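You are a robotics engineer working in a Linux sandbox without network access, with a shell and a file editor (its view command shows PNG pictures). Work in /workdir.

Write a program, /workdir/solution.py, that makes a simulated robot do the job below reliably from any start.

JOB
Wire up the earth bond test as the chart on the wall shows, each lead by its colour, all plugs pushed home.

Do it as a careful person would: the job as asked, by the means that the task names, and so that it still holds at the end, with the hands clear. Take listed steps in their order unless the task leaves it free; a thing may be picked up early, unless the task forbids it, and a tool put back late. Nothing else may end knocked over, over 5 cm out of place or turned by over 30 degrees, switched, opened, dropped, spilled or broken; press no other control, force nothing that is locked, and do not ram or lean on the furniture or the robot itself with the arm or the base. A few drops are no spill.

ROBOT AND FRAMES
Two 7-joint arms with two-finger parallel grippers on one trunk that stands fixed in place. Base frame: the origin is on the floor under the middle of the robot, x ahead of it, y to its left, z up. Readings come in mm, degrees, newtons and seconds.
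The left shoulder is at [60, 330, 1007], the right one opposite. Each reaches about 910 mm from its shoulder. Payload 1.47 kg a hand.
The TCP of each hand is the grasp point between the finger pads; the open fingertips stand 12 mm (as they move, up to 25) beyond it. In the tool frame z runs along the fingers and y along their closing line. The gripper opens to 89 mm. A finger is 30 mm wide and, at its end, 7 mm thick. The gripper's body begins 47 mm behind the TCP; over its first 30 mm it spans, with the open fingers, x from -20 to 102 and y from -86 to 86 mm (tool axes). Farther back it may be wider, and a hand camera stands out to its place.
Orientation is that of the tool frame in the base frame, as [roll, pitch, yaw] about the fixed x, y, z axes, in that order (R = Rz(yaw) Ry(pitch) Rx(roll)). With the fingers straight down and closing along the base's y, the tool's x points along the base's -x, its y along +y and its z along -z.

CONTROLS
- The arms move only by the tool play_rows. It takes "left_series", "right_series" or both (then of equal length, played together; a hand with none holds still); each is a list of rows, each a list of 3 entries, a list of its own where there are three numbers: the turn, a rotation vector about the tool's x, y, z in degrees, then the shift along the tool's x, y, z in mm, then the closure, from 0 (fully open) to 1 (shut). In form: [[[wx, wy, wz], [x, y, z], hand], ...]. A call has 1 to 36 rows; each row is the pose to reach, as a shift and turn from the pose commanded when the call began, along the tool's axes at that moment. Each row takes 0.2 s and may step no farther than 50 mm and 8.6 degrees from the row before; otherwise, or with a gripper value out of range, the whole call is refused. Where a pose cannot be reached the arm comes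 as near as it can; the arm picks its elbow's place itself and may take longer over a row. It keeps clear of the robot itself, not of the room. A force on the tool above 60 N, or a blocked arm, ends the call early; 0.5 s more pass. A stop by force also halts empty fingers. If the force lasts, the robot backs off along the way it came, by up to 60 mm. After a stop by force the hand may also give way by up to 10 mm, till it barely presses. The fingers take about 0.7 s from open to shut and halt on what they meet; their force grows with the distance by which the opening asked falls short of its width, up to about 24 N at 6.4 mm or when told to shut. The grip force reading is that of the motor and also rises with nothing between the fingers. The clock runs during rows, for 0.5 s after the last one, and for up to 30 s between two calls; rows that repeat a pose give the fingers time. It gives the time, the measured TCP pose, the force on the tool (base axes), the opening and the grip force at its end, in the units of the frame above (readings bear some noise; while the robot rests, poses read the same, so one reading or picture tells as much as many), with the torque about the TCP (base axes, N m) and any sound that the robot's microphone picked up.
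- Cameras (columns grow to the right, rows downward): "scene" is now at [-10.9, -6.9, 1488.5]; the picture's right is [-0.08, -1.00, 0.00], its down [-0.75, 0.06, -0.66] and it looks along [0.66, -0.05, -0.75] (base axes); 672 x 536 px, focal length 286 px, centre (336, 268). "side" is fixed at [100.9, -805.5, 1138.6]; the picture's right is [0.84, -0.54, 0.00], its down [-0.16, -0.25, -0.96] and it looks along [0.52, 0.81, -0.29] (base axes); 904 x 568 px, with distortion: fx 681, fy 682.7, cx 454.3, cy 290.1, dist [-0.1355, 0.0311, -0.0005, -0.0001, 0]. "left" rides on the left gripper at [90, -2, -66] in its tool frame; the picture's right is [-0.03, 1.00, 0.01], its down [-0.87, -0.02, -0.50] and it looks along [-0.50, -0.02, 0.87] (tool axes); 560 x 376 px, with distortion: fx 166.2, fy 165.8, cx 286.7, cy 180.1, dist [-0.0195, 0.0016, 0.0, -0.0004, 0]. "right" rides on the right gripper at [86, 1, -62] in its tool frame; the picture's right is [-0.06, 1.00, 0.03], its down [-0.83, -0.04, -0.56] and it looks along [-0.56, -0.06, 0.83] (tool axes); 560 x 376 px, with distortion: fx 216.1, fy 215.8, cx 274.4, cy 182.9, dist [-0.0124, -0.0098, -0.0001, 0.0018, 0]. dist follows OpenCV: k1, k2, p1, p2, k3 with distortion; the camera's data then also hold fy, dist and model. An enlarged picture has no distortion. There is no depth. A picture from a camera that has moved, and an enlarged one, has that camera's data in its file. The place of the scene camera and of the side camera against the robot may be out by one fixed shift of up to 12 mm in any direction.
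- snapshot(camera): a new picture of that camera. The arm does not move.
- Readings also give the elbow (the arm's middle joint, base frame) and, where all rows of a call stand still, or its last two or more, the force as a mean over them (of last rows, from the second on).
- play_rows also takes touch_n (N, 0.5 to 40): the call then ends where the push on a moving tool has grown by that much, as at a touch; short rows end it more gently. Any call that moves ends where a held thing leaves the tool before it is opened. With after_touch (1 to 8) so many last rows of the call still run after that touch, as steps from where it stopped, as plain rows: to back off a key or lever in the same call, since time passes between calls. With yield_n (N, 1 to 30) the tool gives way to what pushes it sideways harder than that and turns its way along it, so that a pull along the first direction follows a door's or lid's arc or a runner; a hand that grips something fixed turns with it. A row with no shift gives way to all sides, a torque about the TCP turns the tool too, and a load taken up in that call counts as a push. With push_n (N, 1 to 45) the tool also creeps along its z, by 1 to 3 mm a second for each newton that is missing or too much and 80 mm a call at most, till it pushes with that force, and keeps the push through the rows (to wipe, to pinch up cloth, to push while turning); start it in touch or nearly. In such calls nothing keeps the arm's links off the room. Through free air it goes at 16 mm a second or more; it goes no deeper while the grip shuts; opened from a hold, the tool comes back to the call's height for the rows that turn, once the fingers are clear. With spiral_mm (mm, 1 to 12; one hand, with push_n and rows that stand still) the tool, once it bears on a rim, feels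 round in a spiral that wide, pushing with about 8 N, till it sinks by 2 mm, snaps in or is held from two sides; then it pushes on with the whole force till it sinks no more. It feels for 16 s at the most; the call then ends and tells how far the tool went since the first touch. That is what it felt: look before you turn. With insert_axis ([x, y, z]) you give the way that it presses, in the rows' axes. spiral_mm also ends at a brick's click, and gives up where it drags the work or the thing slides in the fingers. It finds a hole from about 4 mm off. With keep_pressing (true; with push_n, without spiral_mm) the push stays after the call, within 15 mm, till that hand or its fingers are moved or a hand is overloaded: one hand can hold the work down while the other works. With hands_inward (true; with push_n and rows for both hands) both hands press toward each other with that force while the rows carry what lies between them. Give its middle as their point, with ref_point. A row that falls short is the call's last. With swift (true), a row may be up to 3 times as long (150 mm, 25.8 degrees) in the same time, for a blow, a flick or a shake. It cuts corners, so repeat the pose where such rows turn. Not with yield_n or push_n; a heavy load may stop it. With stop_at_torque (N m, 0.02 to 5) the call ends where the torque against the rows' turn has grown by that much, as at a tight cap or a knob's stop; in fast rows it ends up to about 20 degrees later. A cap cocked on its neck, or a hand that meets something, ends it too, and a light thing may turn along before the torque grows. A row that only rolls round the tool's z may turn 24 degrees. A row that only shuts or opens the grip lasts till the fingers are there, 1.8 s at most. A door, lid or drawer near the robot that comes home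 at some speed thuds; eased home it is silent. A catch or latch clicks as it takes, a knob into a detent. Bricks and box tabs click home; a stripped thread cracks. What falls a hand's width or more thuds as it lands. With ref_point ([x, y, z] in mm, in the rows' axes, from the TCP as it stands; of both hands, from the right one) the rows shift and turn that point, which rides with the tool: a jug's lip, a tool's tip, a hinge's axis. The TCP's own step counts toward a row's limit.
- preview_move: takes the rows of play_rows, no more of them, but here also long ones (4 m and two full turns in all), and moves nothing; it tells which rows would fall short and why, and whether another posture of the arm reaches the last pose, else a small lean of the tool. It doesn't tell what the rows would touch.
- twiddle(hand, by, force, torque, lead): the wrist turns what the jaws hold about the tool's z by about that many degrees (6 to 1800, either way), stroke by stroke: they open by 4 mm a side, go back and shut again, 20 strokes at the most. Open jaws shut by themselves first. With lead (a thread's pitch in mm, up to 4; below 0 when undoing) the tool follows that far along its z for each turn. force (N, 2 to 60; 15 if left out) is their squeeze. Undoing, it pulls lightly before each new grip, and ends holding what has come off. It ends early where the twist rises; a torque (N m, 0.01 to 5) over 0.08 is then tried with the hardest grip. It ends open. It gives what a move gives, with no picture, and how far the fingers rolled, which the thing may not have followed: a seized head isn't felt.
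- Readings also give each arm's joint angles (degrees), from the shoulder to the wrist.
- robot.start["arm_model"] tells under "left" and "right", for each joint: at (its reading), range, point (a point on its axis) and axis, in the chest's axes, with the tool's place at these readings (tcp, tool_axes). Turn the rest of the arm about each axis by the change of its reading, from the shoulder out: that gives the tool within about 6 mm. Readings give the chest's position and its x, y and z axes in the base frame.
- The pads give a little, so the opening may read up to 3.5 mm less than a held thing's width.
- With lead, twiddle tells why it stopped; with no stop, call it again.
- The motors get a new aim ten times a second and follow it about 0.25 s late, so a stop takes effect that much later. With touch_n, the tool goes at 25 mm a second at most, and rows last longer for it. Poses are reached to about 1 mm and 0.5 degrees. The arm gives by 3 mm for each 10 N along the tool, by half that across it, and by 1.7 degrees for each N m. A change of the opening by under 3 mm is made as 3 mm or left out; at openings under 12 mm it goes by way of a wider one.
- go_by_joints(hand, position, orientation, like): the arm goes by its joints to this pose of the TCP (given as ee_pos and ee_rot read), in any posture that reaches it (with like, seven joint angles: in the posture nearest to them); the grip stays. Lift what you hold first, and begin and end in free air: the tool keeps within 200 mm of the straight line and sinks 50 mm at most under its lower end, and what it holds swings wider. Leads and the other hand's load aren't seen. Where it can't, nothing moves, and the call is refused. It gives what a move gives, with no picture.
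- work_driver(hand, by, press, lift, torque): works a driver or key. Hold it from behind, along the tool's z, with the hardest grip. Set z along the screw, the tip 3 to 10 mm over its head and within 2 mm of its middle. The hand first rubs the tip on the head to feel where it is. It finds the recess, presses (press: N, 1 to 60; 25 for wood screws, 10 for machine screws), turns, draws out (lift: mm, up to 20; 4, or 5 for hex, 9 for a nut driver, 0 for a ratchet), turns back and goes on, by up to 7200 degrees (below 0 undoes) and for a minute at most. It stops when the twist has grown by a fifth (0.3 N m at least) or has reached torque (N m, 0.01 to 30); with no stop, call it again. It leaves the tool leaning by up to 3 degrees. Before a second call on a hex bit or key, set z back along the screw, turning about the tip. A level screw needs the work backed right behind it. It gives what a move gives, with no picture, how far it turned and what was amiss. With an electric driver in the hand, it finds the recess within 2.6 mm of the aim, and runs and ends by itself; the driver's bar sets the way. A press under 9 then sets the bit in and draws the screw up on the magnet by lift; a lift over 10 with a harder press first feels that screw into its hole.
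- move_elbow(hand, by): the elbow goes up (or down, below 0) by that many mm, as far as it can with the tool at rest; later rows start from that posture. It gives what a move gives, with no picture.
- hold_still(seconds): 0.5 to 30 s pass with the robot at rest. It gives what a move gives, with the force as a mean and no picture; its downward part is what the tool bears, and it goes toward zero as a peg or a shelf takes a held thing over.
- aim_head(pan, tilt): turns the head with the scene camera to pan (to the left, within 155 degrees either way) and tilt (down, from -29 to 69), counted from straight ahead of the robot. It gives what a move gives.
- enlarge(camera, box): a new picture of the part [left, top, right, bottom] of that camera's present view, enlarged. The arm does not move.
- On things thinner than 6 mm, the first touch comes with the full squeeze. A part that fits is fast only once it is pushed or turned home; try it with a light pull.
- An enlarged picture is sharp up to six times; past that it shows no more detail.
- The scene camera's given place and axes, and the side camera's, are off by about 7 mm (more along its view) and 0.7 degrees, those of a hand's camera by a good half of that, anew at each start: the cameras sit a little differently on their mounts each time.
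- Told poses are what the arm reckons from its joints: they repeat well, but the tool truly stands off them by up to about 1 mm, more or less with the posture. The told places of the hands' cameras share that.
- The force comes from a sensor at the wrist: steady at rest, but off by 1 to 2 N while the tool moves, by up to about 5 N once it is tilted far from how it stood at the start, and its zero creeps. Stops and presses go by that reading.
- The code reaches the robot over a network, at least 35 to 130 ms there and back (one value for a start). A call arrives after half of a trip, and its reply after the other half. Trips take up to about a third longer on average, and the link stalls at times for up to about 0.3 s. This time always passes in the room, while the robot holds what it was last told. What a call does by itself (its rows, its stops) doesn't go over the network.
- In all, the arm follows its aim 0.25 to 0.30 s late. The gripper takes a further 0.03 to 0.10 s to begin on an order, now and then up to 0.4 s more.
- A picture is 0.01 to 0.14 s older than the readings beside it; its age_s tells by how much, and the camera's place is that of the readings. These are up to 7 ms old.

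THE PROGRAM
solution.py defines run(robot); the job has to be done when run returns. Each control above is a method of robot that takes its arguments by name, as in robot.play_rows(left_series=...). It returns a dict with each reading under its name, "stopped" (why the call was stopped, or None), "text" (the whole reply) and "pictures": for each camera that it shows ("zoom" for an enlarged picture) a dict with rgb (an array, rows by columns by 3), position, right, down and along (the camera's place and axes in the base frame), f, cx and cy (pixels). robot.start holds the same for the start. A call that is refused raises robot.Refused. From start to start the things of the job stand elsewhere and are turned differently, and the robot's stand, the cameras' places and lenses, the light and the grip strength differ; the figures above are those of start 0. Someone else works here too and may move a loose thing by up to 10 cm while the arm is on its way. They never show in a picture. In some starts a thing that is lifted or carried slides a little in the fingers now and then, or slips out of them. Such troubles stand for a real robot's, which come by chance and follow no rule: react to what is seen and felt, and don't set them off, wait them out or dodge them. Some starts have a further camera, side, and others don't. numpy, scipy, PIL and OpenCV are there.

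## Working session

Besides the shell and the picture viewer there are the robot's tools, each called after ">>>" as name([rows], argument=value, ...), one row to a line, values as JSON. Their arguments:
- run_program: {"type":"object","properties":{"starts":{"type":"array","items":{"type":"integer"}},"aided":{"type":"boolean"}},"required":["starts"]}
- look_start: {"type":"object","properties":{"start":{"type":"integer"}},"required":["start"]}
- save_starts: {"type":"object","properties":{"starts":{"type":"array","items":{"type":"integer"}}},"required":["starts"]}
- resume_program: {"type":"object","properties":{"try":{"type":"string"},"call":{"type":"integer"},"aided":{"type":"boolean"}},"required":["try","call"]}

Start 0 reads:
time: 0.0
left_ee_pos: [454.0, 91.3, 1052.6]
left_ee_rot: [-180.0, 0.0, -180.0]
left_force: [0.0, 0.0, 0.0]
left_wrist_torque: [0.0, 0.0, 0.0]
left_finger_gap: 88.8
left_grasp_force: 0.0
left_joint angles: [24.5, -3.7, 6.5, 107.0, 0.4, 76.7, -149.1]
left_elbow: [88.1, 311.0, 1302.9]
right_ee_pos: [370.6, -277.1, 1085.2]
right_ee_rot: [-180.0, 0.0, -180.0]
right_force: [0.0, 0.0, 0.0]
right_wrist_torque: [0.0, 0.0, 0.0]
right_finger_gap: 88.8
right_grasp_force: 0.1
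right_joint angles: [62.1, -41.9, -34.6, 125.3, -22.3, 91.1, -145.6]
right_elbow: [9.9, -488.2, 1254.0]
chest position: [0.0, -0.1, 1007.0]
chest axes: [[1.0, 0.0001, 0.0], [-0.0001, 1.0, 0.0], [0.0, 0.0, 1.0]]
head pan, tilt: [-4.4, 48.9]
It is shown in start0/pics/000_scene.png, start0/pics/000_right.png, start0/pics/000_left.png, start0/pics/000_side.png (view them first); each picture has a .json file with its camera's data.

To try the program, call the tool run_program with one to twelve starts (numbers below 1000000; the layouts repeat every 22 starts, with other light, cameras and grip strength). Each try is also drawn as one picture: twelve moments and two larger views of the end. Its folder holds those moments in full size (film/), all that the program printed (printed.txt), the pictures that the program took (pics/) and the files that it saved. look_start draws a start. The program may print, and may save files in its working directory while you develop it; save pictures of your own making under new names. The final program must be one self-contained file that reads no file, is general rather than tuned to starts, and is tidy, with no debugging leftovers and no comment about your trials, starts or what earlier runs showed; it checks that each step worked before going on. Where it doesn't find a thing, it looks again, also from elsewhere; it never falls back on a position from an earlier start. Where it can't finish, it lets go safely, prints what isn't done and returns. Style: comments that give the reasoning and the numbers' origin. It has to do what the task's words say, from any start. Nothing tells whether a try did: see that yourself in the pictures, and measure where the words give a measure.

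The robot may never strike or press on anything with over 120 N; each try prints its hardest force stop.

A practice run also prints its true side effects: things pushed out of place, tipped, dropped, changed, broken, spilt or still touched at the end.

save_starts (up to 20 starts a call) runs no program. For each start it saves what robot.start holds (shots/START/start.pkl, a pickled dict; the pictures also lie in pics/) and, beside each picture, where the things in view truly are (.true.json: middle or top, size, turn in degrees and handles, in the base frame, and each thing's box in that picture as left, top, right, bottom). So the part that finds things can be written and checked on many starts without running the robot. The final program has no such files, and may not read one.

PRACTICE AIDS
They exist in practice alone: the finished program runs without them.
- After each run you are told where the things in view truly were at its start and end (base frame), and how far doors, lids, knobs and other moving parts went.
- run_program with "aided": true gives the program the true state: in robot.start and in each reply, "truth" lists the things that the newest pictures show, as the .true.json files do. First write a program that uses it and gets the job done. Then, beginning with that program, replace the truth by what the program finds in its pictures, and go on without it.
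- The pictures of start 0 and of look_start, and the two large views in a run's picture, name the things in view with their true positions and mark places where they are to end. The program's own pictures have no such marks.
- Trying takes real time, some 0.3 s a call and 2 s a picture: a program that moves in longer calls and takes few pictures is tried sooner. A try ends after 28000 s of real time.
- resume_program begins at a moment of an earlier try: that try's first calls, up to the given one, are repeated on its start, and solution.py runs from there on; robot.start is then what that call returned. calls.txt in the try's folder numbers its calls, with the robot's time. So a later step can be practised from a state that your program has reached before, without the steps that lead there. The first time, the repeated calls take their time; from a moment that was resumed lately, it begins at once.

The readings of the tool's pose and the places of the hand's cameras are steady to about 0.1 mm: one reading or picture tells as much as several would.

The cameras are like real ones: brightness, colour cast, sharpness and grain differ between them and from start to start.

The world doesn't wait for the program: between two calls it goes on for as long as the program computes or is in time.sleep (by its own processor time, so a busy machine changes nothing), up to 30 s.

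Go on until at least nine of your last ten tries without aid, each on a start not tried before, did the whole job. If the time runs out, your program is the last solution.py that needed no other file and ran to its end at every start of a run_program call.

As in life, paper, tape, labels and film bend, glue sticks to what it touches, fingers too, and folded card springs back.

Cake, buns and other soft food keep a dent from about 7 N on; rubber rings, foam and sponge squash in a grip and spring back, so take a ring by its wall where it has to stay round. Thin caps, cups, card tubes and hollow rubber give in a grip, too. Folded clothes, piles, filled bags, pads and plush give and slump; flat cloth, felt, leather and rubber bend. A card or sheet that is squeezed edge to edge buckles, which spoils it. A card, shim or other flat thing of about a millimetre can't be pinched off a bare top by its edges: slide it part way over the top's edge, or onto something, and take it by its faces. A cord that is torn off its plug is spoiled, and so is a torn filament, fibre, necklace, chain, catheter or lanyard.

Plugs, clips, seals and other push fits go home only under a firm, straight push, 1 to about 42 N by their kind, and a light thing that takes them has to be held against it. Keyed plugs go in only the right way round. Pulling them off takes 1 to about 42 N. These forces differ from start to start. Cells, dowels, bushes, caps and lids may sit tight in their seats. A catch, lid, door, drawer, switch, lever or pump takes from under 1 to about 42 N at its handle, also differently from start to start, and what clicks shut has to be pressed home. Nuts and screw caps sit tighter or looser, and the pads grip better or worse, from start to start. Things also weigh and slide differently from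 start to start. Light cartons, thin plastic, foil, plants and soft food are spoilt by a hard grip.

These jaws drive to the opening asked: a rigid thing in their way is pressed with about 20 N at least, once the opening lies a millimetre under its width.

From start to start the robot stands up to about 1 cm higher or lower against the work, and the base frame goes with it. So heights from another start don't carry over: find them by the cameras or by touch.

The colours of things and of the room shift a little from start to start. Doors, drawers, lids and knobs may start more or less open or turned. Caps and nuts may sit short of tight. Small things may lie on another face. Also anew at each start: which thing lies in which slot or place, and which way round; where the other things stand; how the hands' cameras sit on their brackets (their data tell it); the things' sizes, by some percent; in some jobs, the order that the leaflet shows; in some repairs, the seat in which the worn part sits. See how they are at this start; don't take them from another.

```bash
cd /workdir; ls -laR . | head -50; for f in start0/pics/*.json; do echo $f; cat $f; echo; done; nproc; python3 -V
```

```text
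.:
total 16
drwxr-xr-x  4 agent agent 4096 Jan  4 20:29 .
drwxr-xr-x 22 root  root  4096 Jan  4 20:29 ..
drwxr-xr-x  2 agent agent 4096 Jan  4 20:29 pics
drwxr-xr-x  3 agent agent 4096 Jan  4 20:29 start0

./pics:
total 8
drwxr-xr-x 2 agent agent 4096 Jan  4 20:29 .
drwxr-xr-x 4 agent agent 4096 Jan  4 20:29 ..

./start0:
total 12
drwxr-xr-x 3 agent agent 4096 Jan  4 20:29 .
drwxr-xr-x 4 agent agent 4096 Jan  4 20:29 ..
drwxr-xr-x 2 agent agent 4096 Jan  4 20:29 pics

./start0/pics:
total 1672
drwxr-xr-x 2 agent agent   4096 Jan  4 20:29 .
drwxr-xr-x 3 agent agent   4096 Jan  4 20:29 ..
-rw-r--r-- 1 agent agent    272 Jan  1  1970 000_left.json
-rw-r--r-- 1 agent agent 349029 Jan  1  1970 000_left.png
-rw-r--r-- 1 agent agent    276 Jan  1  1970 000_right.json
-rw-r--r-- 1 agent agent 271309 Jan  1  1970 000_right.png
-rw-r--r-- 1 agent agent    192 Jan  1  1970 000_scene.json
-rw-r--r-- 1 agent agent 422928 Jan  1  1970 000_scene.png
-rw-r--r-- 1 agent agent    277 Jan  1  1970 000_side.json
-rw-r--r-- 1 agent agent 632954 Jan  1  1970 000_side.png
start0/pics/000_left.json
{"position": [363.8, 88.0, 1119.0], "right": [0.0252, 0.9997, -0.0058], "down": [0.8671, -0.019, 0.4978], "along": [0.4975, -0.0176, -0.8673], "f": 166.2, "cx": 286.7, "cy": 180.1, "fy": 165.8, "dist": [-0.0195, 0.0016, 0.0, -0.0004, 0], "model": "radial", "age_s": 0.022}
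start0/pics/000_right.json
{"position": [285.0, -276.2, 1147.3], "right": [0.0636, 0.9975, -0.03], "down": [0.8268, -0.0359, 0.5613], "along": [0.5588, -0.0605, -0.8271], "f": 216.1, "cx": 274.4, "cy": 182.9, "fy": 215.8, "dist": [-0.0124, -0.0098, -0.0001, 0.0018, 0], "model": "radial", "age_s": 0.02}
start0/pics/000_scene.json
{"position": [-10.9, -6.9, 1488.5], "right": [-0.076, -0.9971, 0.0], "down": [-0.7509, 0.0572, -0.6579], "along": [0.656, -0.05, -0.7531], "f": 286.0, "cx": 336.0, "cy": 268.0, "age_s": 0.023}
start0/pics/000_side.json
{"position": [100.9, -805.5, 1138.6], "right": [0.8424, -0.5389, 0.0], "down": [-0.1577, -0.2465, -0.9562], "along": [0.5153, 0.8055, -0.2926], "f": 681.0, "cx": 454.3, "cy": 290.1, "fy": 682.7, "dist": [-0.1355, 0.0311, -0.0005, -0.0001, 0], "model": "radial", "age_s": 0.028}
2
Python 3.13.15
```

View /workdir/start0/pics/000_scene.png

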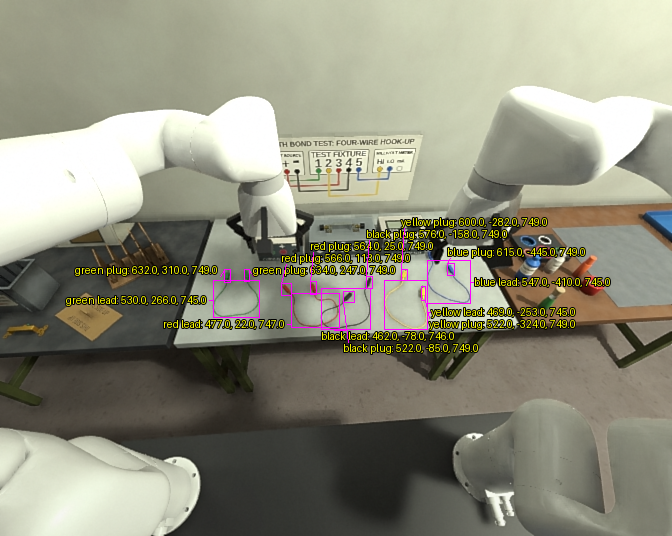

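View /workdir/start0/pics/000_right.png

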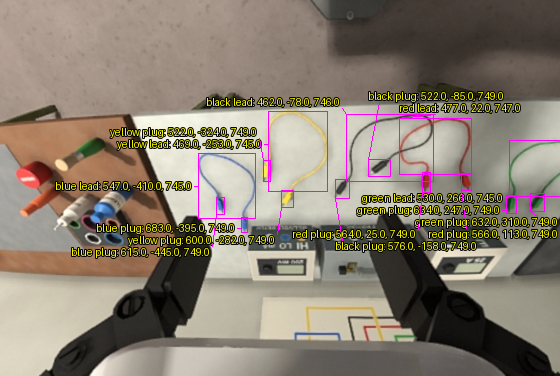

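View /workdir/start0/pics/000_left.png

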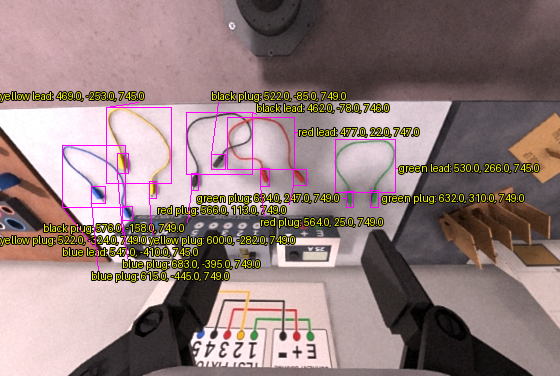

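View /workdir/start0/pics/000_side.png

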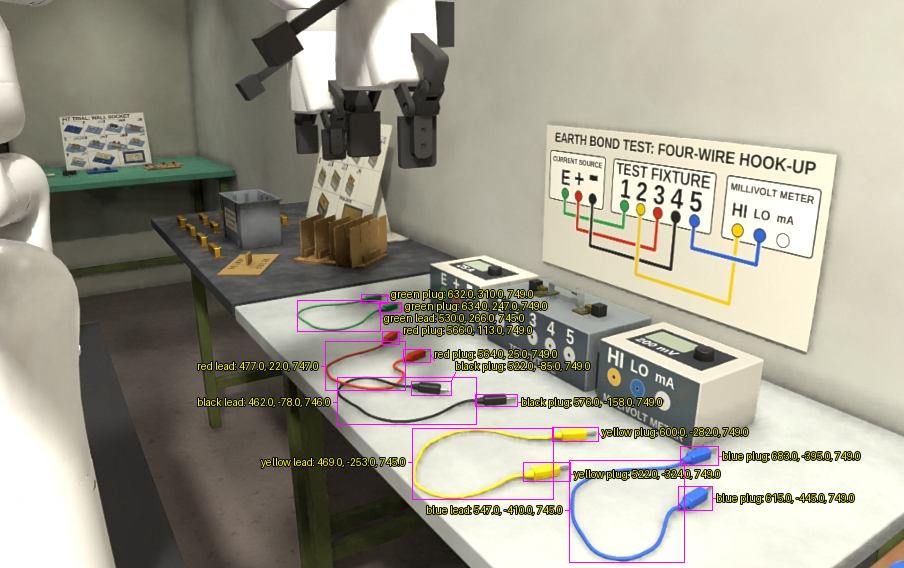

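>>> save_starts(starts=[0,1,2,3,4,5,6,7,8,9,10,11,12,13,14,15,16,17,18,19])

```text
shots/0: start.pkl, pics/000_scene.true.json, pics/000_right.true.json, pics/000_left.true.json, pics/000_side.true.json
shots/1: start.pkl, pics/000_scene.true.json, pics/000_right.true.json, pics/000_left.true.json, pics/000_side.true.json
shots/2: start.pkl, pics/000_scene.true.json, pics/000_right.true.json, pics/000_left.true.json, pics/000_side.true.json
shots/3: start.pkl, pics/000_scene.true.json, pics/000_right.true.json, pics/000_left.true.json, pics/000_side.true.json
shots/4: start.pkl, pics/000_scene.true.json, pics/000_right.true.json, pics/000_left.true.json, pics/000_side.true.json
shots/5: start.pkl, pics/000_scene.true.json, pics/000_right.true.json, pics/000_left.true.json, pics/000_side.true.json
shots/6: start.pkl, pics/000_scene.true.json, pics/000_right.true.json, pics/000_left.true.json, pics/000_side.true.json
shots/7: start.pkl, pics/000_scene.true.json, pics/000_right.true.json, pics/000_left.true.json, pics/000_side.true.json
shots/8: start.pkl, pics/000_scene.true.json, pics/000_right.true.json, pics/000_left.true.json, pics/000_side.true.json
shots/9: start.pkl, pics/000_scene.true.json, pics/000_right.true.json, pics/000_left.true.json, pics/000_side.true.json
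shots/10: start.pkl, pics/000_scene.true.json, pics/000_right.true.json, pics/000_left.true.json, pics/000_side.true.json
shots/11: start.pkl, pics/000_scene.true.json, pics/000_right.true.json, pics/000_left.true.json, pics/000_side.true.json
shots/12: start.pkl, pics/000_scene.true.json, pics/000_right.true.json, pics/000_left.true.json, pics/000_side.true.json
shots/13: start.pkl, pics/000_scene.true.json, pics/000_right.true.json, pics/000_left.true.json, pics/000_side.true.json
shots/14: start.pkl, pics/000_scene.true.json, pics/000_right.true.json, pics/000_left.true.json, pics/000_side.true.json
shots/15: start.pkl, pics/000_scene.true.json, pics/000_right.true.json, pics/000_left.true.json, pics/000_side.true.json
shots/16: start.pkl, pics/000_scene.true.json, pics/000_right.true.json, pics/000_left.true.json, pics/000_side.true.json
shots/17: start.pkl, pics/000_scene.true.json, pics/000_right.true.json, pics/000_left.true.json, pics/000_side.true.json
shots/18: start.pkl, pics/000_scene.true.json, pics/000_right.true.json, pics/000_left.true.json, pics/000_side.true.json
shots/19: start.pkl, pics/000_scene.true.json, pics/000_right.true.json, pics/000_left.true.json, pics/000_side.true.json
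```

```bash
cd /workdir; ls; ls -R shots | head -40
```

```text
pics
shots
start0
shots:
0
1
10
11
12
13
14
15
16
17
18
19
2
3
4
5
6
7
8
9

shots/0:
pics
start.pkl

shots/0/pics:
000_left.json
000_left.png
000_left.true.json
000_right.json
000_right.png
000_right.true.json
000_scene.json
000_scene.png
000_scene.true.json
000_side.json
000_side.png
000_side.true.json
```

```bash
cd /workdir; cat shots/0/pics/000_side.true.json; echo; python3 -c "
import pickle
s=pickle.load(open('shots/0/start.pkl','rb'))
for k,v in s.items():
    if k=='pictures':
        for c,p in v.items(): print(c,{a:(b if a!='rgb' else b.shape) for a,b in p.items()})
    else: print(k,repr(v))
"; python3 -c "import cv2,scipy,numpy;print(cv2.__version__,scipy.__version__,numpy.__version__)"; pip list 2>/dev/null
```

```text
{"time_s": 0.0, "things": [{"name": "green lead", "centre": [530.0, 266.0, 745.0], "corners": [[610.0, 240.0, 749.0], [607.0, 309.0, 749.0], [487.0, 318.0, 745.0], [495.0, 208.0, 745.0]], "top_z": 749.0, "box": [297, 300, 380, 331]}, {"name": "green plug", "centre": [632.0, 310.0, 749.0], "size": [12.0, 12.0, 54.0], "yaw": -88.0, "tilt": 90, "foot_top_z": [743.0, 755.0], "box": [361, 294, 387, 303]}, {"name": "green plug", "centre": [634.0, 247.0, 749.0], "size": [12.0, 12.0, 54.0], "yaw": -73.0, "tilt": 90, "foot_top_z": [743.0, 755.0], "box": [379, 302, 401, 312]}, {"name": "red lead", "centre": [477.0, 22.0, 747.0], "corners": [[545.0, 98.0, 749.0], [439.0, 67.0, 745.0], [445.0, -36.0, 750.0], [505.0, -37.0, 751.0]], "top_z": 752.0, "box": [325, 341, 405, 390]}, {"name": "red plug", "centre": [566.0, 113.0, 749.0], "size": [12.0, 12.0, 54.0], "yaw": -55.0, "tilt": 90, "foot_top_z": [743.0, 755.0], "box": [382, 331, 399, 344]}, {"name": "red plug", "centre": [564.0, 25.0, 749.0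], "size": [12.0, 12.0, 54.0], "yaw": -76.0, "tilt": 90, "foot_top_z": [743.0, 755.0], "box": [403, 349, 430, 362]}, {"name": "black lead", "centre": [462.0, -78.0, 746.0], "corners": [[553.0, -148.0, 749.0], [462.0, 2.0, 745.0], [414.0, -28.0, 745.0], [462.0, -144.0, 745.0]], "top_z": 750.0, "box": [337, 377, 476, 424]}, {"name": "black plug", "centre": [522.0, -85.0, 749.0], "size": [12.0, 12.0, 54.0], "yaw": -133.0, "tilt": 88, "foot_top_z": [742.0, 756.0], "box": [411, 381, 451, 395]}, {"name": "black plug", "centre": [576.0, -158.0, 749.0], "size": [12.0, 12.0, 54.0], "yaw": -114.0, "tilt": 90, "foot_top_z": [743.0, 755.0], "box": [475, 394, 517, 406]}, {"name": "yellow lead", "centre": [469.0, -253.0, 745.0], "corners": [[577.0, -271.0, 749.0], [493.0, -196.0, 745.0], [398.0, -262.0, 745.0], [431.0, -311.0, 745.0]], "top_z": 749.0, "box": [412, 428, 553, 499]}, {"name": "yellow plug", "centre": [600.0, -282.0, 749.0], "size": [12.0, 12.0, 54.0], "yaw": -116.0, "tilt": 90, "foot_top_z": [743.0, 755.0], "box": [552, 427, 598, 441]}, {"name": "yellow plug", "centre": [522.0, -324.0, 749.0], "size": [12.0, 12.0, 54.0], "yaw": -104.0, "tilt": 90, "foot_top_z": [743.0, 755.0], "box": [523, 462, 570, 481]}, {"name": "blue lead", "centre": [547.0, -410.0, 745.0], "corners": [[659.0, -392.0, 749.0], [566.0, -354.0, 745.0], [478.0, -443.0, 745.0], [502.0, -471.0, 745.0]], "top_z": 749.0, "box": [569, 460, 684, 562]}, {"name": "blue plug", "centre": [683.0, -395.0, 749.0], "size": [12.0, 12.0, 54.0], "yaw": -96.0, "tilt": 90, "foot_top_z": [743.0, 755.0], "box": [680, 446, 718, 465]}, {"name": "blue plug", "centre": [615.0, -445.0, 749.0], "size": [12.0, 12.0, 54.0], "yaw": -86.0, "tilt": 90, "foot_top_z": [743.0, 755.0], "box": [678, 486, 712, 510]}]}
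stopped None
text 'time: 0.0\nleft_ee_pos: [454.0, 91.3, 1052.6]\nleft_ee_rot: [-180.0, 0.0, -180.0]\nleft_force: [0.0, 0.0, 0.0]\nleft_wrist_torque: [0.0, 0.0, 0.0]\nleft_finger_gap: 88.8\nleft_grasp_force: 0.0\nleft_joint angles: [24.5, -3.7, 6.5, 107.0, 0.4, 76.7, -149.1]\nleft_elbow: [88.1, 311.0, 1302.9]\nright_ee_pos: [370.6, -277.1, 1085.2]\nright_ee_rot: [-180.0, 0.0, -180.0]\nright_force: [0.0, 0.0, 0.0]\nright_wrist_torque: [0.0, 0.0, 0.0]\nright_finger_gap: 88.8\nright_grasp_force: 0.1\nright_joint angles: [62.1, -41.9, -34.6, 125.3, -22.3, 91.1, -145.6]\nright_elbow: [9.9, -488.2, 1254.0]\nchest position: [0.0, -0.1, 1007.0]\nchest axes: [[1.0, 0.0001, 0.0], [-0.0001, 1.0, 0.0], [0.0, 0.0, 1.0]]\nhead pan, tilt: [-4.4, 48.9]'
time 0.0
left_ee_pos [454.0, 91.3, 1052.6]
left_ee_rot [-180.0, 0.0, -180.0]
left_force [0.0, 0.0, 0.0]
left_wrist_torque [0.0, 0.0, 0.0]
left_finger_gap 88.8
left_grasp_force 0.0
left_joint angles [24.5, -3.7, 6.5, 107.0, 0.4, 76.7, -149.1]
left_elbow [88.1, 311.0, 1302.9]
right_ee_pos [370.6, -277.1, 1085.2]
right_ee_rot [-180.0, 0.0, -180.0]
right_force [0.0, 0.0, 0.0]
right_wrist_torque [0.0, 0.0, 0.0]
right_finger_gap 88.8
right_grasp_force 0.1
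right_joint angles [62.1, -41.9, -34.6, 125.3, -22.3, 91.1, -145.6]
right_elbow [9.9, -488.2, 1254.0]
chest position [0.0, -0.1, 1007.0]
chest axes [[1.0, 0.0001, 0.0], [-0.0001, 1.0, 0.0], [0.0, 0.0, 1.0]]
head pan, tilt [-4.4, 48.9]
scene {'position': array([ -10.9,   -6.9, 1488.5]), 'right': array([-0.076 , -0.9971,  0.    ]), 'down': array([-0.7509,  0.0572, -0.6579]), 'along': array([ 0.656 , -0.05  , -0.7531]), 'f': 286.0, 'cx': 336.0, 'cy': 268.0, 'age_s': 0.023, 'rgb': (536, 672, 3)}
right {'position': array([ 285. , -276.2, 1147.3]), 'right': array([ 0.0636,  0.9975, -0.03  ]), 'down': array([ 0.8268, -0.0359,  0.5613]), 'along': array([ 0.5588, -0.0605, -0.8271]), 'f': 216.1, 'cx': 274.4, 'cy': 182.9, 'fy': 215.8, 'dist': array([-0.0124, -0.0098, -0.0001,  0.0018,  0.    ]), 'model': 'radial', 'age_s': 0.02, 'rgb': (376, 560, 3)}
left {'position': array([ 363.8,   88. , 1119. ]), 'right': array([ 0.0252,  0.9997, -0.0058]), 'down': array([ 0.8671, -0.019 ,  0.4978]), 'along': array([ 0.4975, -0.0176, -0.8673]), 'f': 166.2, 'cx': 286.7, 'cy': 180.1, 'fy': 165.8, 'dist': array([-0.0195,  0.0016,  0.    , -0.0004,  0.    ]), 'model': 'radial', 'age_s': 0.022, 'rgb': (376, 560, 3)}
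side {'position': array([ 100.9, -805.5, 1138.6]), 'right': array([ 0.8424, -0.5389,  0.    ]), 'down': array([-0.1577, -0.2465, -0.9562]), 'along': array([ 0.5153,  0.8055, -0.2926]), 'f': 681.0, 'cx': 454.3, 'cy': 290.1, 'fy': 682.7, 'dist': array([-1.355e-01,  3.110e-02, -5.000e-04, -1.000e-04,  0.000e+00]), 'model': 'radial', 'age_s': 0.028, 'rgb': (568, 904, 3)}
arm_model {'left': {'at': [24.54, -3.7, 6.46, 106.96, 0.42, 76.73, -149.08], 'range': [[-175.0, 175.0], [-116.0, 118.0], [-175.0, 175.0], [-3.0, 181.0], [-175.0, 175.0], [-95.0, 178.0], [-175.0, 175.0]], 'point': [[60.0, 330.0, 0.0], [60.0, 330.0, 0.0], [42.8, 337.9, 292.4], [87.7, 310.9, 295.8], [388.8, 130.1, 292.5], [388.8, 130.1, 292.5], [454.0, 91.2, 195.5]], 'axis': [[0.0, 0.0, -1.0], [0.4153, 0.9097, 0.0], [0.0587, -0.0268, -0.9979], [0.5147, 0.8573, 0.0073], [-0.8353, 0.4995, 0.2297], [0.5133, 0.8582, 0.0002], [0.0001, -0.0003, 1.0]], 'slides': [False, False, False, False, False, False, False], 'tcp': [454.0, 91.2, 45.7], 'tool_axes': [[-1.0, -0.0007, 0.0001], [-0.0007, 1.0, 0.0003], [-0.0001, 0.0003, -1.0]]}, 'right': {'at': [62.05, -41.91, -34.64, 125.26, -22.35, 91.07, -145.65], 'range': [[-175.0, 175.0], [-116.0, 118.0], [-175.0, 175.0], [-3.0, 181.0], [-175.0, 175.0], [-95.0, 178.0], [-175.0, 175.0]], 'point': [[60.0, -330.0, 0.0], [60.0, -330.0, 0.0], [-31.7, -502.9, 218.1], [9.7, -488.5, 246.9], [307.8, -320.1, 325.1], [307.8, -320.1, 325.1], [370.6, -277.2, 228.2]], 'axis': [[0.0, 0.0, 1.0], [-0.8834, 0.4687, 0.0], [-0.313, -0.59, 0.7442], [-0.5285, 0.7593, 0.3797], [0.8251, 0.5647, 0.0191], [-0.5648, 0.8252, -0.0006], [0.0007, -0.0002, -1.0]], 'slides': [False, False, False, False, False, False, False], 'tcp': [370.7, -277.2, 78.4], 'tool_axes': [[-1.0, -0.0006, -0.0007], [-0.0006, 1.0, -0.0002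], [0.0007, -0.0002, -1.0]]}}
4.12.0 1.16.1 2.3.5
```

>>> save_starts(starts=[20,21,22,23,24,25,26,27,28,29,30,31,32,33,34,35,36,37,38,39])

```text
shots/20: start.pkl, pics/000_scene.true.json, pics/000_right.true.json, pics/000_left.true.json, pics/000_side.true.json
shots/21: start.pkl, pics/000_scene.true.json, pics/000_right.true.json, pics/000_left.true.json, pics/000_side.true.json
shots/22: start.pkl, pics/000_scene.true.json, pics/000_right.true.json, pics/000_left.true.json, pics/000_side.true.json
shots/23: start.pkl, pics/000_scene.true.json, pics/000_right.true.json, pics/000_left.true.json, pics/000_side.true.json
shots/24: start.pkl, pics/000_scene.true.json, pics/000_right.true.json, pics/000_left.true.json, pics/000_side.true.json
shots/25: start.pkl, pics/000_scene.true.json, pics/000_right.true.json, pics/000_left.true.json, pics/000_side.true.json
shots/26: start.pkl, pics/000_scene.true.json, pics/000_right.true.json, pics/000_left.true.json, pics/000_side.true.json
shots/27: start.pkl, pics/000_scene.true.json, pics/000_right.true.json, pics/000_left.true.json, pics/000_side.true.json
shots/28: start.pkl, pics/000_scene.true.json, pics/000_right.true.json, pics/000_left.true.json, pics/000_side.true.json
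shots/29: start.pkl, pics/000_scene.true.json, pics/000_right.true.json, pics/000_left.true.json, pics/000_side.true.json
shots/30: start.pkl, pics/000_scene.true.json, pics/000_right.true.json, pics/000_left.true.json, pics/000_side.true.json
shots/31: start.pkl, pics/000_scene.true.json, pics/000_right.true.json, pics/000_left.true.json, pics/000_side.true.json
shots/32: start.pkl, pics/000_scene.true.json, pics/000_right.true.json, pics/000_left.true.json, pics/000_side.true.json
shots/33: start.pkl, pics/000_scene.true.json, pics/000_right.true.json, pics/000_left.true.json, pics/000_side.true.json
shots/34: start.pkl, pics/000_scene.true.json, pics/000_right.true.json, pics/000_left.true.json, pics/000_side.true.json
shots/35: start.pkl, pics/000_scene.true.json, pics/000_right.true.json, pics/000_left.true.json, pics/000_side.true.json
shots/36: start.pkl, pics/000_scene.true.json, pics/000_right.true.json, pics/000_left.true.json, pics/000_side.true.json
shots/37: start.pkl, pics/000_scene.true.json, pics/000_right.true.json, pics/000_left.true.json, pics/000_side.true.json
shots/38: start.pkl, pics/000_scene.true.json, pics/000_right.true.json, pics/000_left.true.json, pics/000_side.true.json
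shots/39: start.pkl, pics/000_scene.true.json, pics/000_right.true.json, pics/000_left.true.json, pics/000_side.true.json
```

```bash
cd /workdir; mkdir -p dev view; cat > dev/mont.py <<'E'
import cv2,numpy as np
def mont(ims,cols,size=None,labels=None):
    out=[]
    for i,im in enumerate(ims):
        if size: im=cv2.resize(im,size,interpolation=cv2.INTER_AREA if im.shape[1]>size[0] else cv2.INTER_CUBIC)
        im=im.copy()
        if labels: cv2.putText(im,str(labels[i]),(4,18),0,0.6,(255,0,255),2)
        out.append(im)
    while len(out)%cols: out.append(np.zeros_like(out[0]))
    return np.vstack([np.hstack(out[i:i+cols]) for i in range(0,len(out),cols)])
def save(p,im): cv2.imwrite(p,im[...,::-1] if im.ndim==3 else im)
E
python3 - <<'E'
import pickle,sys,json
sys.path.insert(0,'dev')
from mont import *
ims=[];sd=[];sl=[]
for s in range(40):
    d=pickle.load(open(f'shots/{s}/start.pkl','rb'))
    P=d['pictures']
    print(s,d['left_ee_pos'],d['right_ee_pos'],d['left_ee_rot'],d['head pan, tilt'],{c:(p['rgb'].shape[:2],p['f']) for c,p in P.items()},d['chest position'])
    if s<22: ims.append(P['scene']['rgb'][100:380,130:540])
    if 'side' in P and s<22: sd.append(P['side']['rgb']);sl.append(s)
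save('view/m1.png',mont(ims[:12],3,(615,420),range(12)))
save('view/m2.png',mont(ims[12:],3,(615,420),range(12,22)))
save('view/m3.png',mont(sd[:12],3,(640,400),sl))
E
```

```text
0 [454.0, 91.3, 1052.6] [370.6, -277.1, 1085.2] [-180.0, 0.0, -180.0] [-4.4, 48.9] {'scene': ((536, 672), 286.0), 'right': ((376, 560), 216.1), 'left': ((376, 560), 166.2), 'side': ((568, 904), 681.0)} [0.0, -0.1, 1007.0]
1 [373.1, 120.2, 1095.9] [428.4, -175.8, 1029.8] [179.9, 0.0, -180.0] [-7.7, 40.9] {'scene': ((536, 672), 268.4), 'right': ((376, 560), 162.4), 'left': ((376, 560), 188.7), 'side': ((568, 904), 500.7)} [0.1, 0.1, 1007.0]
2 [434.8, 287.5, 1116.9] [386.6, -63.3, 1125.7] [180.0, 0.0, 179.9] [11.9, 52.9] {'scene': ((536, 672), 326.0), 'right': ((376, 560), 188.5), 'left': ((376, 560), 174.3), 'side': ((568, 904), 654.6)} [0.1, -0.0, 1007.1]
3 [423.7, 184.9, 1038.3] [411.5, -211.2, 1078.3] [-180.0, 0.0, 179.8] [-1.2, 51.1] {'scene': ((536, 672), 292.0), 'right': ((376, 560), 150.3), 'left': ((376, 560), 163.8), 'side': ((568, 904), 659.6)} [0.0, 0.0, 1007.1]
4 [386.4, 253.6, 1069.1] [387.8, -51.7, 1066.4] [-179.9, 0.0, 179.9] [8.6, 52.8] {'scene': ((536, 672), 294.1), 'right': ((376, 560), 154.6), 'left': ((376, 560), 158.3), 'side': ((568, 904), 537.0)} [-0.0, 0.1, 1007.0]
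5 [419.4, 197.8, 1063.6] [469.7, -183.7, 1041.5] [180.0, 0.0, -179.8] [-6.5, 51.8] {'scene': ((536, 672), 291.9), 'right': ((376, 560), 167.6), 'left': ((376, 560), 187.0), 'side': ((568, 904), 685.2)} [0.2, 0.1, 1007.2]
6 [364.9, 141.8, 1095.4] [398.8, -235.2, 1062.4] [180.0, 0.0, -180.0] [-7.8, 53.0] {'scene': ((536, 672), 261.7), 'right': ((376, 560), 248.2), 'left': ((376, 560), 170.0), 'side': ((568, 904), 507.9)} [0.0, -0.2, 1007.1]
7 [479.7, 101.4, 1074.3] [368.4, -280.3, 1130.7] [180.0, 0.0, 179.9] [-5.3, 52.8] {'scene': ((536, 672), 259.4), 'right': ((376, 560), 159.0), 'left': ((376, 560), 147.2), 'side': ((568, 904), 511.3)} [-0.1, 0.1, 1007.0]
8 [399.6, 233.9, 1059.6] [376.7, -107.1, 1063.3] [-180.0, -0.1, -180.0] [6.4, 51.9] {'scene': ((536, 672), 303.4), 'right': ((376, 560), 241.4), 'left': ((376, 560), 176.4), 'side': ((568, 904), 708.4)} [-0.1, 0.1, 1007.0]
9 [377.6, 268.7, 1114.5] [383.9, -77.8, 1116.1] [-180.0, 0.0, -179.9] [11.9, 51.8] {'scene': ((536, 672), 263.2), 'right': ((376, 560), 177.9), 'left': ((376, 560), 188.3), 'side': ((568, 904), 501.9)} [0.0, -0.1, 1006.9]
10 [467.3, 433.5, 1129.1] [461.4, -32.6, 1127.4] [180.0, 0.0, -179.9] [13.8, 49.4] {'scene': ((536, 672), 334.5), 'right': ((376, 560), 150.5), 'left': ((376, 560), 164.9), 'side': ((568, 904), 696.5)} [0.1, -0.1, 1007.0]
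11 [352.0, 171.9, 1102.7] [384.3, -75.6, 1073.6] [180.0, 0.0, -180.0] [6.7, 52.3] {'scene': ((536, 672), 317.2), 'right': ((376, 560), 166.1), 'left': ((376, 560), 192.2), 'side': ((568, 904), 688.4)} [0.1, -0.1, 1007.0]
12 [369.0, 131.2, 1090.9] [403.4, -226.6, 1042.9] [-180.0, 0.0, 180.0] [0.9, 49.0] {'scene': ((536, 672), 279.6), 'right': ((376, 560), 184.5), 'left': ((376, 560), 170.4), 'side': ((568, 904), 715.5)} [-0.0, 0.1, 1007.1]
13 [366.0, 139.2, 1124.0] [424.7, -183.7, 1050.1] [-180.0, 0.0, 179.9] [3.1, 51.0] {'scene': ((536, 672), 265.8), 'right': ((376, 560), 182.3), 'left': ((376, 560), 143.0), 'side': ((568, 904), 680.1)} [-0.1, 0.0, 1006.9]
14 [473.1, 374.0, 1055.5] [387.2, -57.4, 1074.2] [-180.0, -0.1, -179.8] [10.0, 50.7] {'scene': ((536, 672), 312.6), 'right': ((376, 560), 155.8), 'left': ((376, 560), 182.8), 'side': ((568, 904), 731.6)} [0.0, -0.1, 1006.8]
15 [314.9, 231.7, 1140.4] [385.3, -71.8, 1104.1] [180.0, 0.1, 179.9] [8.1, 49.4] {'scene': ((536, 672), 312.1), 'right': ((376, 560), 188.0), 'left': ((376, 560), 177.4), 'side': ((568, 904), 722.7)} [0.1, -0.0, 1007.0]
16 [349.9, 176.4, 1123.1] [437.8, -149.3, 1069.9] [180.0, 0.1, -180.0] [4.3, 49.9] {'scene': ((536, 672), 295.9), 'right': ((376, 560), 156.7), 'left': ((376, 560), 227.1), 'side': ((568, 904), 506.9)} [0.1, -0.0, 1007.0]
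17 [432.7, 312.1, 1055.4] [462.6, -20.6, 1118.0] [-179.9, 0.0, 179.9] [5.8, 52.5] {'scene': ((536, 672), 344.0), 'right': ((376, 560), 169.3), 'left': ((376, 560), 171.5), 'side': ((568, 904), 722.7)} [0.0, 0.1, 1007.0]
18 [358.8, 158.5, 1106.1] [379.7, -96.8, 1070.5] [179.9, 0.0, -179.9] [3.2, 52.5] {'scene': ((536, 672), 346.4), 'right': ((376, 560), 175.3), 'left': ((376, 560), 235.8), 'side': ((568, 904), 690.1)} [-0.0, 0.1, 1007.1]
19 [380.6, 92.5, 1075.4] [401.3, -230.4, 1084.9] [180.0, 0.0, -180.0] [-6.5, 52.2] {'scene': ((536, 672), 338.6), 'right': ((376, 560), 171.6), 'left': ((376, 560), 163.9), 'side': ((568, 904), 534.2)} [0.2, 0.0, 1007.0]
20 [371.6, 275.3, 1125.0] [386.6, -59.5, 1116.0] [-180.0, 0.0, 180.0] [3.8, 46.7] {'scene': ((536, 672), 308.6), 'right': ((376, 560), 191.7), 'left': ((376, 560), 184.2), 'side': ((568, 904), 613.0)} [0.0, -0.1, 1007.0]
21 [382.7, 79.9, 1064.7] [391.1, -249.3, 1055.3] [179.9, 0.0, 179.8] [-4.4, 50.4] {'scene': ((536, 672), 330.8), 'right': ((376, 560), 177.4), 'left': ((376, 560), 159.6), 'side': ((568, 904), 689.8)} [0.0, 0.2, 1007.1]
22 [443.1, 134.2, 1051.0] [333.1, -205.3, 1132.5] [179.9, 0.0, 180.0] [-8.5, 49.3] {'scene': ((536, 672), 288.2), 'right': ((376, 560), 164.3), 'left': ((376, 560), 169.0), 'side': ((568, 904), 667.9)} [-0.1, -0.1, 1007.0]
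23 [361.8, 150.3, 1091.4] [366.0, -138.4, 1097.6] [-180.0, 0.0, 180.0] [-2.6, 49.6] {'scene': ((536, 672), 256.2), 'right': ((376, 560), 241.7), 'left': ((376, 560), 201.2), 'side': ((568, 904), 673.4)} [-0.1, -0.1, 1007.1]
24 [387.8, 252.3, 1064.1] [374.3, -112.8, 1098.8] [180.0, -0.1, 179.9] [15.2, 55.8] {'scene': ((536, 672), 252.6), 'right': ((376, 560), 159.9), 'left': ((376, 560), 202.9), 'side': ((568, 904), 679.6)} [0.0, 0.0, 1007.0]
25 [441.5, 139.1, 1057.5] [396.4, -239.4, 1063.1] [180.0, 0.0, -180.0] [1.9, 52.0] {'scene': ((536, 672), 325.0), 'right': ((376, 560), 174.1), 'left': ((376, 560), 236.4), 'side': ((568, 904), 708.4)} [-0.2, -0.0, 1007.0]
26 [451.6, 285.3, 1022.9] [386.0, -66.1, 1109.7] [-180.0, 0.0, -180.0] [5.5, 52.2] {'scene': ((536, 672), 340.0), 'right': ((376, 560), 150.7), 'left': ((376, 560), 192.2), 'side': ((568, 904), 603.2)} [0.1, -0.0, 1006.9]
27 [368.7, 132.0, 1072.4] [369.7, -128.5, 1135.1] [180.0, 0.0, -179.9] [-1.5, 53.3] {'scene': ((536, 672), 329.8), 'right': ((376, 560), 194.4), 'left': ((376, 560), 219.4), 'side': ((568, 904), 680.6)} [0.1, -0.1, 1007.0]
28 [362.3, 147.5, 1120.1] [362.5, -148.6, 1122.5] [-179.9, 0.0, -179.9] [-5.5, 52.2] {'scene': ((536, 672), 285.1), 'right': ((376, 560), 181.0), 'left': ((376, 560), 171.2), 'side': ((568, 904), 516.1)} [-0.1, 0.2, 1006.9]
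29 [445.2, 125.7, 1060.4] [405.0, -308.4, 1095.3] [-180.0, 0.0, 180.0] [-11.7, 52.8] {'scene': ((536, 672), 292.9), 'right': ((376, 560), 177.3), 'left': ((376, 560), 161.0), 'side': ((568, 904), 722.7)} [0.0, 0.0, 1007.1]
30 [455.6, 349.9, 1066.9] [379.3, -95.8, 1100.3] [180.0, 0.0, -180.0] [3.0, 52.6] {'scene': ((536, 672), 342.8), 'right': ((376, 560), 147.0), 'left': ((376, 560), 169.8), 'side': ((568, 904), 687.6)} [-0.0, 0.1, 1006.9]
31 [405.9, 222.7, 1082.2] [379.5, -95.8, 1090.0] [-180.0, 0.0, -179.9] [8.7, 51.2] {'scene': ((536, 672), 265.5), 'right': ((376, 560), 175.3), 'left': ((376, 560), 252.2), 'side': ((568, 904), 510.6)} [0.2, 0.3, 1007.0]
32 [404.6, 307.1, 1048.4] [387.9, -55.0, 1134.9] [-180.0, -0.1, -180.0] [13.5, 49.1] {'scene': ((536, 672), 252.5), 'right': ((376, 560), 157.9), 'left': ((376, 560), 208.1), 'side': ((568, 904), 667.7)} [-0.1, -0.1, 1007.1]
33 [356.8, 159.3, 1104.3] [439.0, -145.0, 1047.2] [-179.9, 0.0, 180.0] [5.5, 52.0] {'scene': ((536, 672), 330.8), 'right': ((376, 560), 167.0), 'left': ((376, 560), 178.8), 'side': ((568, 904), 715.5)} [0.1, 0.2, 1007.1]
34 [369.3, 130.6, 1104.9] [431.5, -168.8, 1047.9] [-179.9, 0.1, 180.0] [-5.1, 51.7] {'scene': ((536, 672), 255.0), 'right': ((376, 560), 157.8), 'left': ((376, 560), 187.9), 'side': ((568, 904), 540.2)} [-0.1, -0.1, 1007.0]
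35 [360.7, 153.3, 1092.6] [439.0, -145.1, 1018.8] [-179.9, 0.0, 180.0] [4.7, 50.9] {'scene': ((536, 672), 312.9), 'right': ((376, 560), 183.9), 'left': ((376, 560), 181.7), 'side': ((568, 904), 715.5)} [0.0, -0.0, 1007.1]
36 [381.4, 262.0, 1089.8] [382.3, -85.5, 1089.7] [180.0, 0.0, -180.0] [9.4, 51.0] {'scene': ((536, 672), 340.1), 'right': ((376, 560), 199.8), 'left': ((376, 560), 221.7), 'side': ((568, 904), 500.0)} [0.0, 0.2, 1006.9]
37 [370.5, 277.2, 1119.8] [386.7, -61.4, 1074.1] [-180.0, 0.0, -180.0] [7.6, 49.8] {'scene': ((536, 672), 280.9), 'right': ((376, 560), 159.6), 'left': ((376, 560), 228.4), 'side': ((568, 904), 550.7)} [-0.1, 0.0, 1007.1]
38 [390.7, 248.5, 1092.7] [383.7, -77.2, 1089.9] [-180.0, 0.0, 180.0] [10.6, 54.1] {'scene': ((536, 672), 252.8), 'right': ((376, 560), 180.6), 'left': ((376, 560), 232.5), 'side': ((568, 904), 691.5)} [-0.3, -0.1, 1006.9]
39 [510.4, 386.9, 1040.6] [380.4, -92.5, 1114.8] [180.0, 0.1, 180.0] [10.2, 52.4] {'scene': ((536, 672), 330.6), 'right': ((376, 560), 164.3), 'left': ((376, 560), 189.1), 'side': ((568, 904), 689.3)} [-0.0, -0.1, 1007.0]
```

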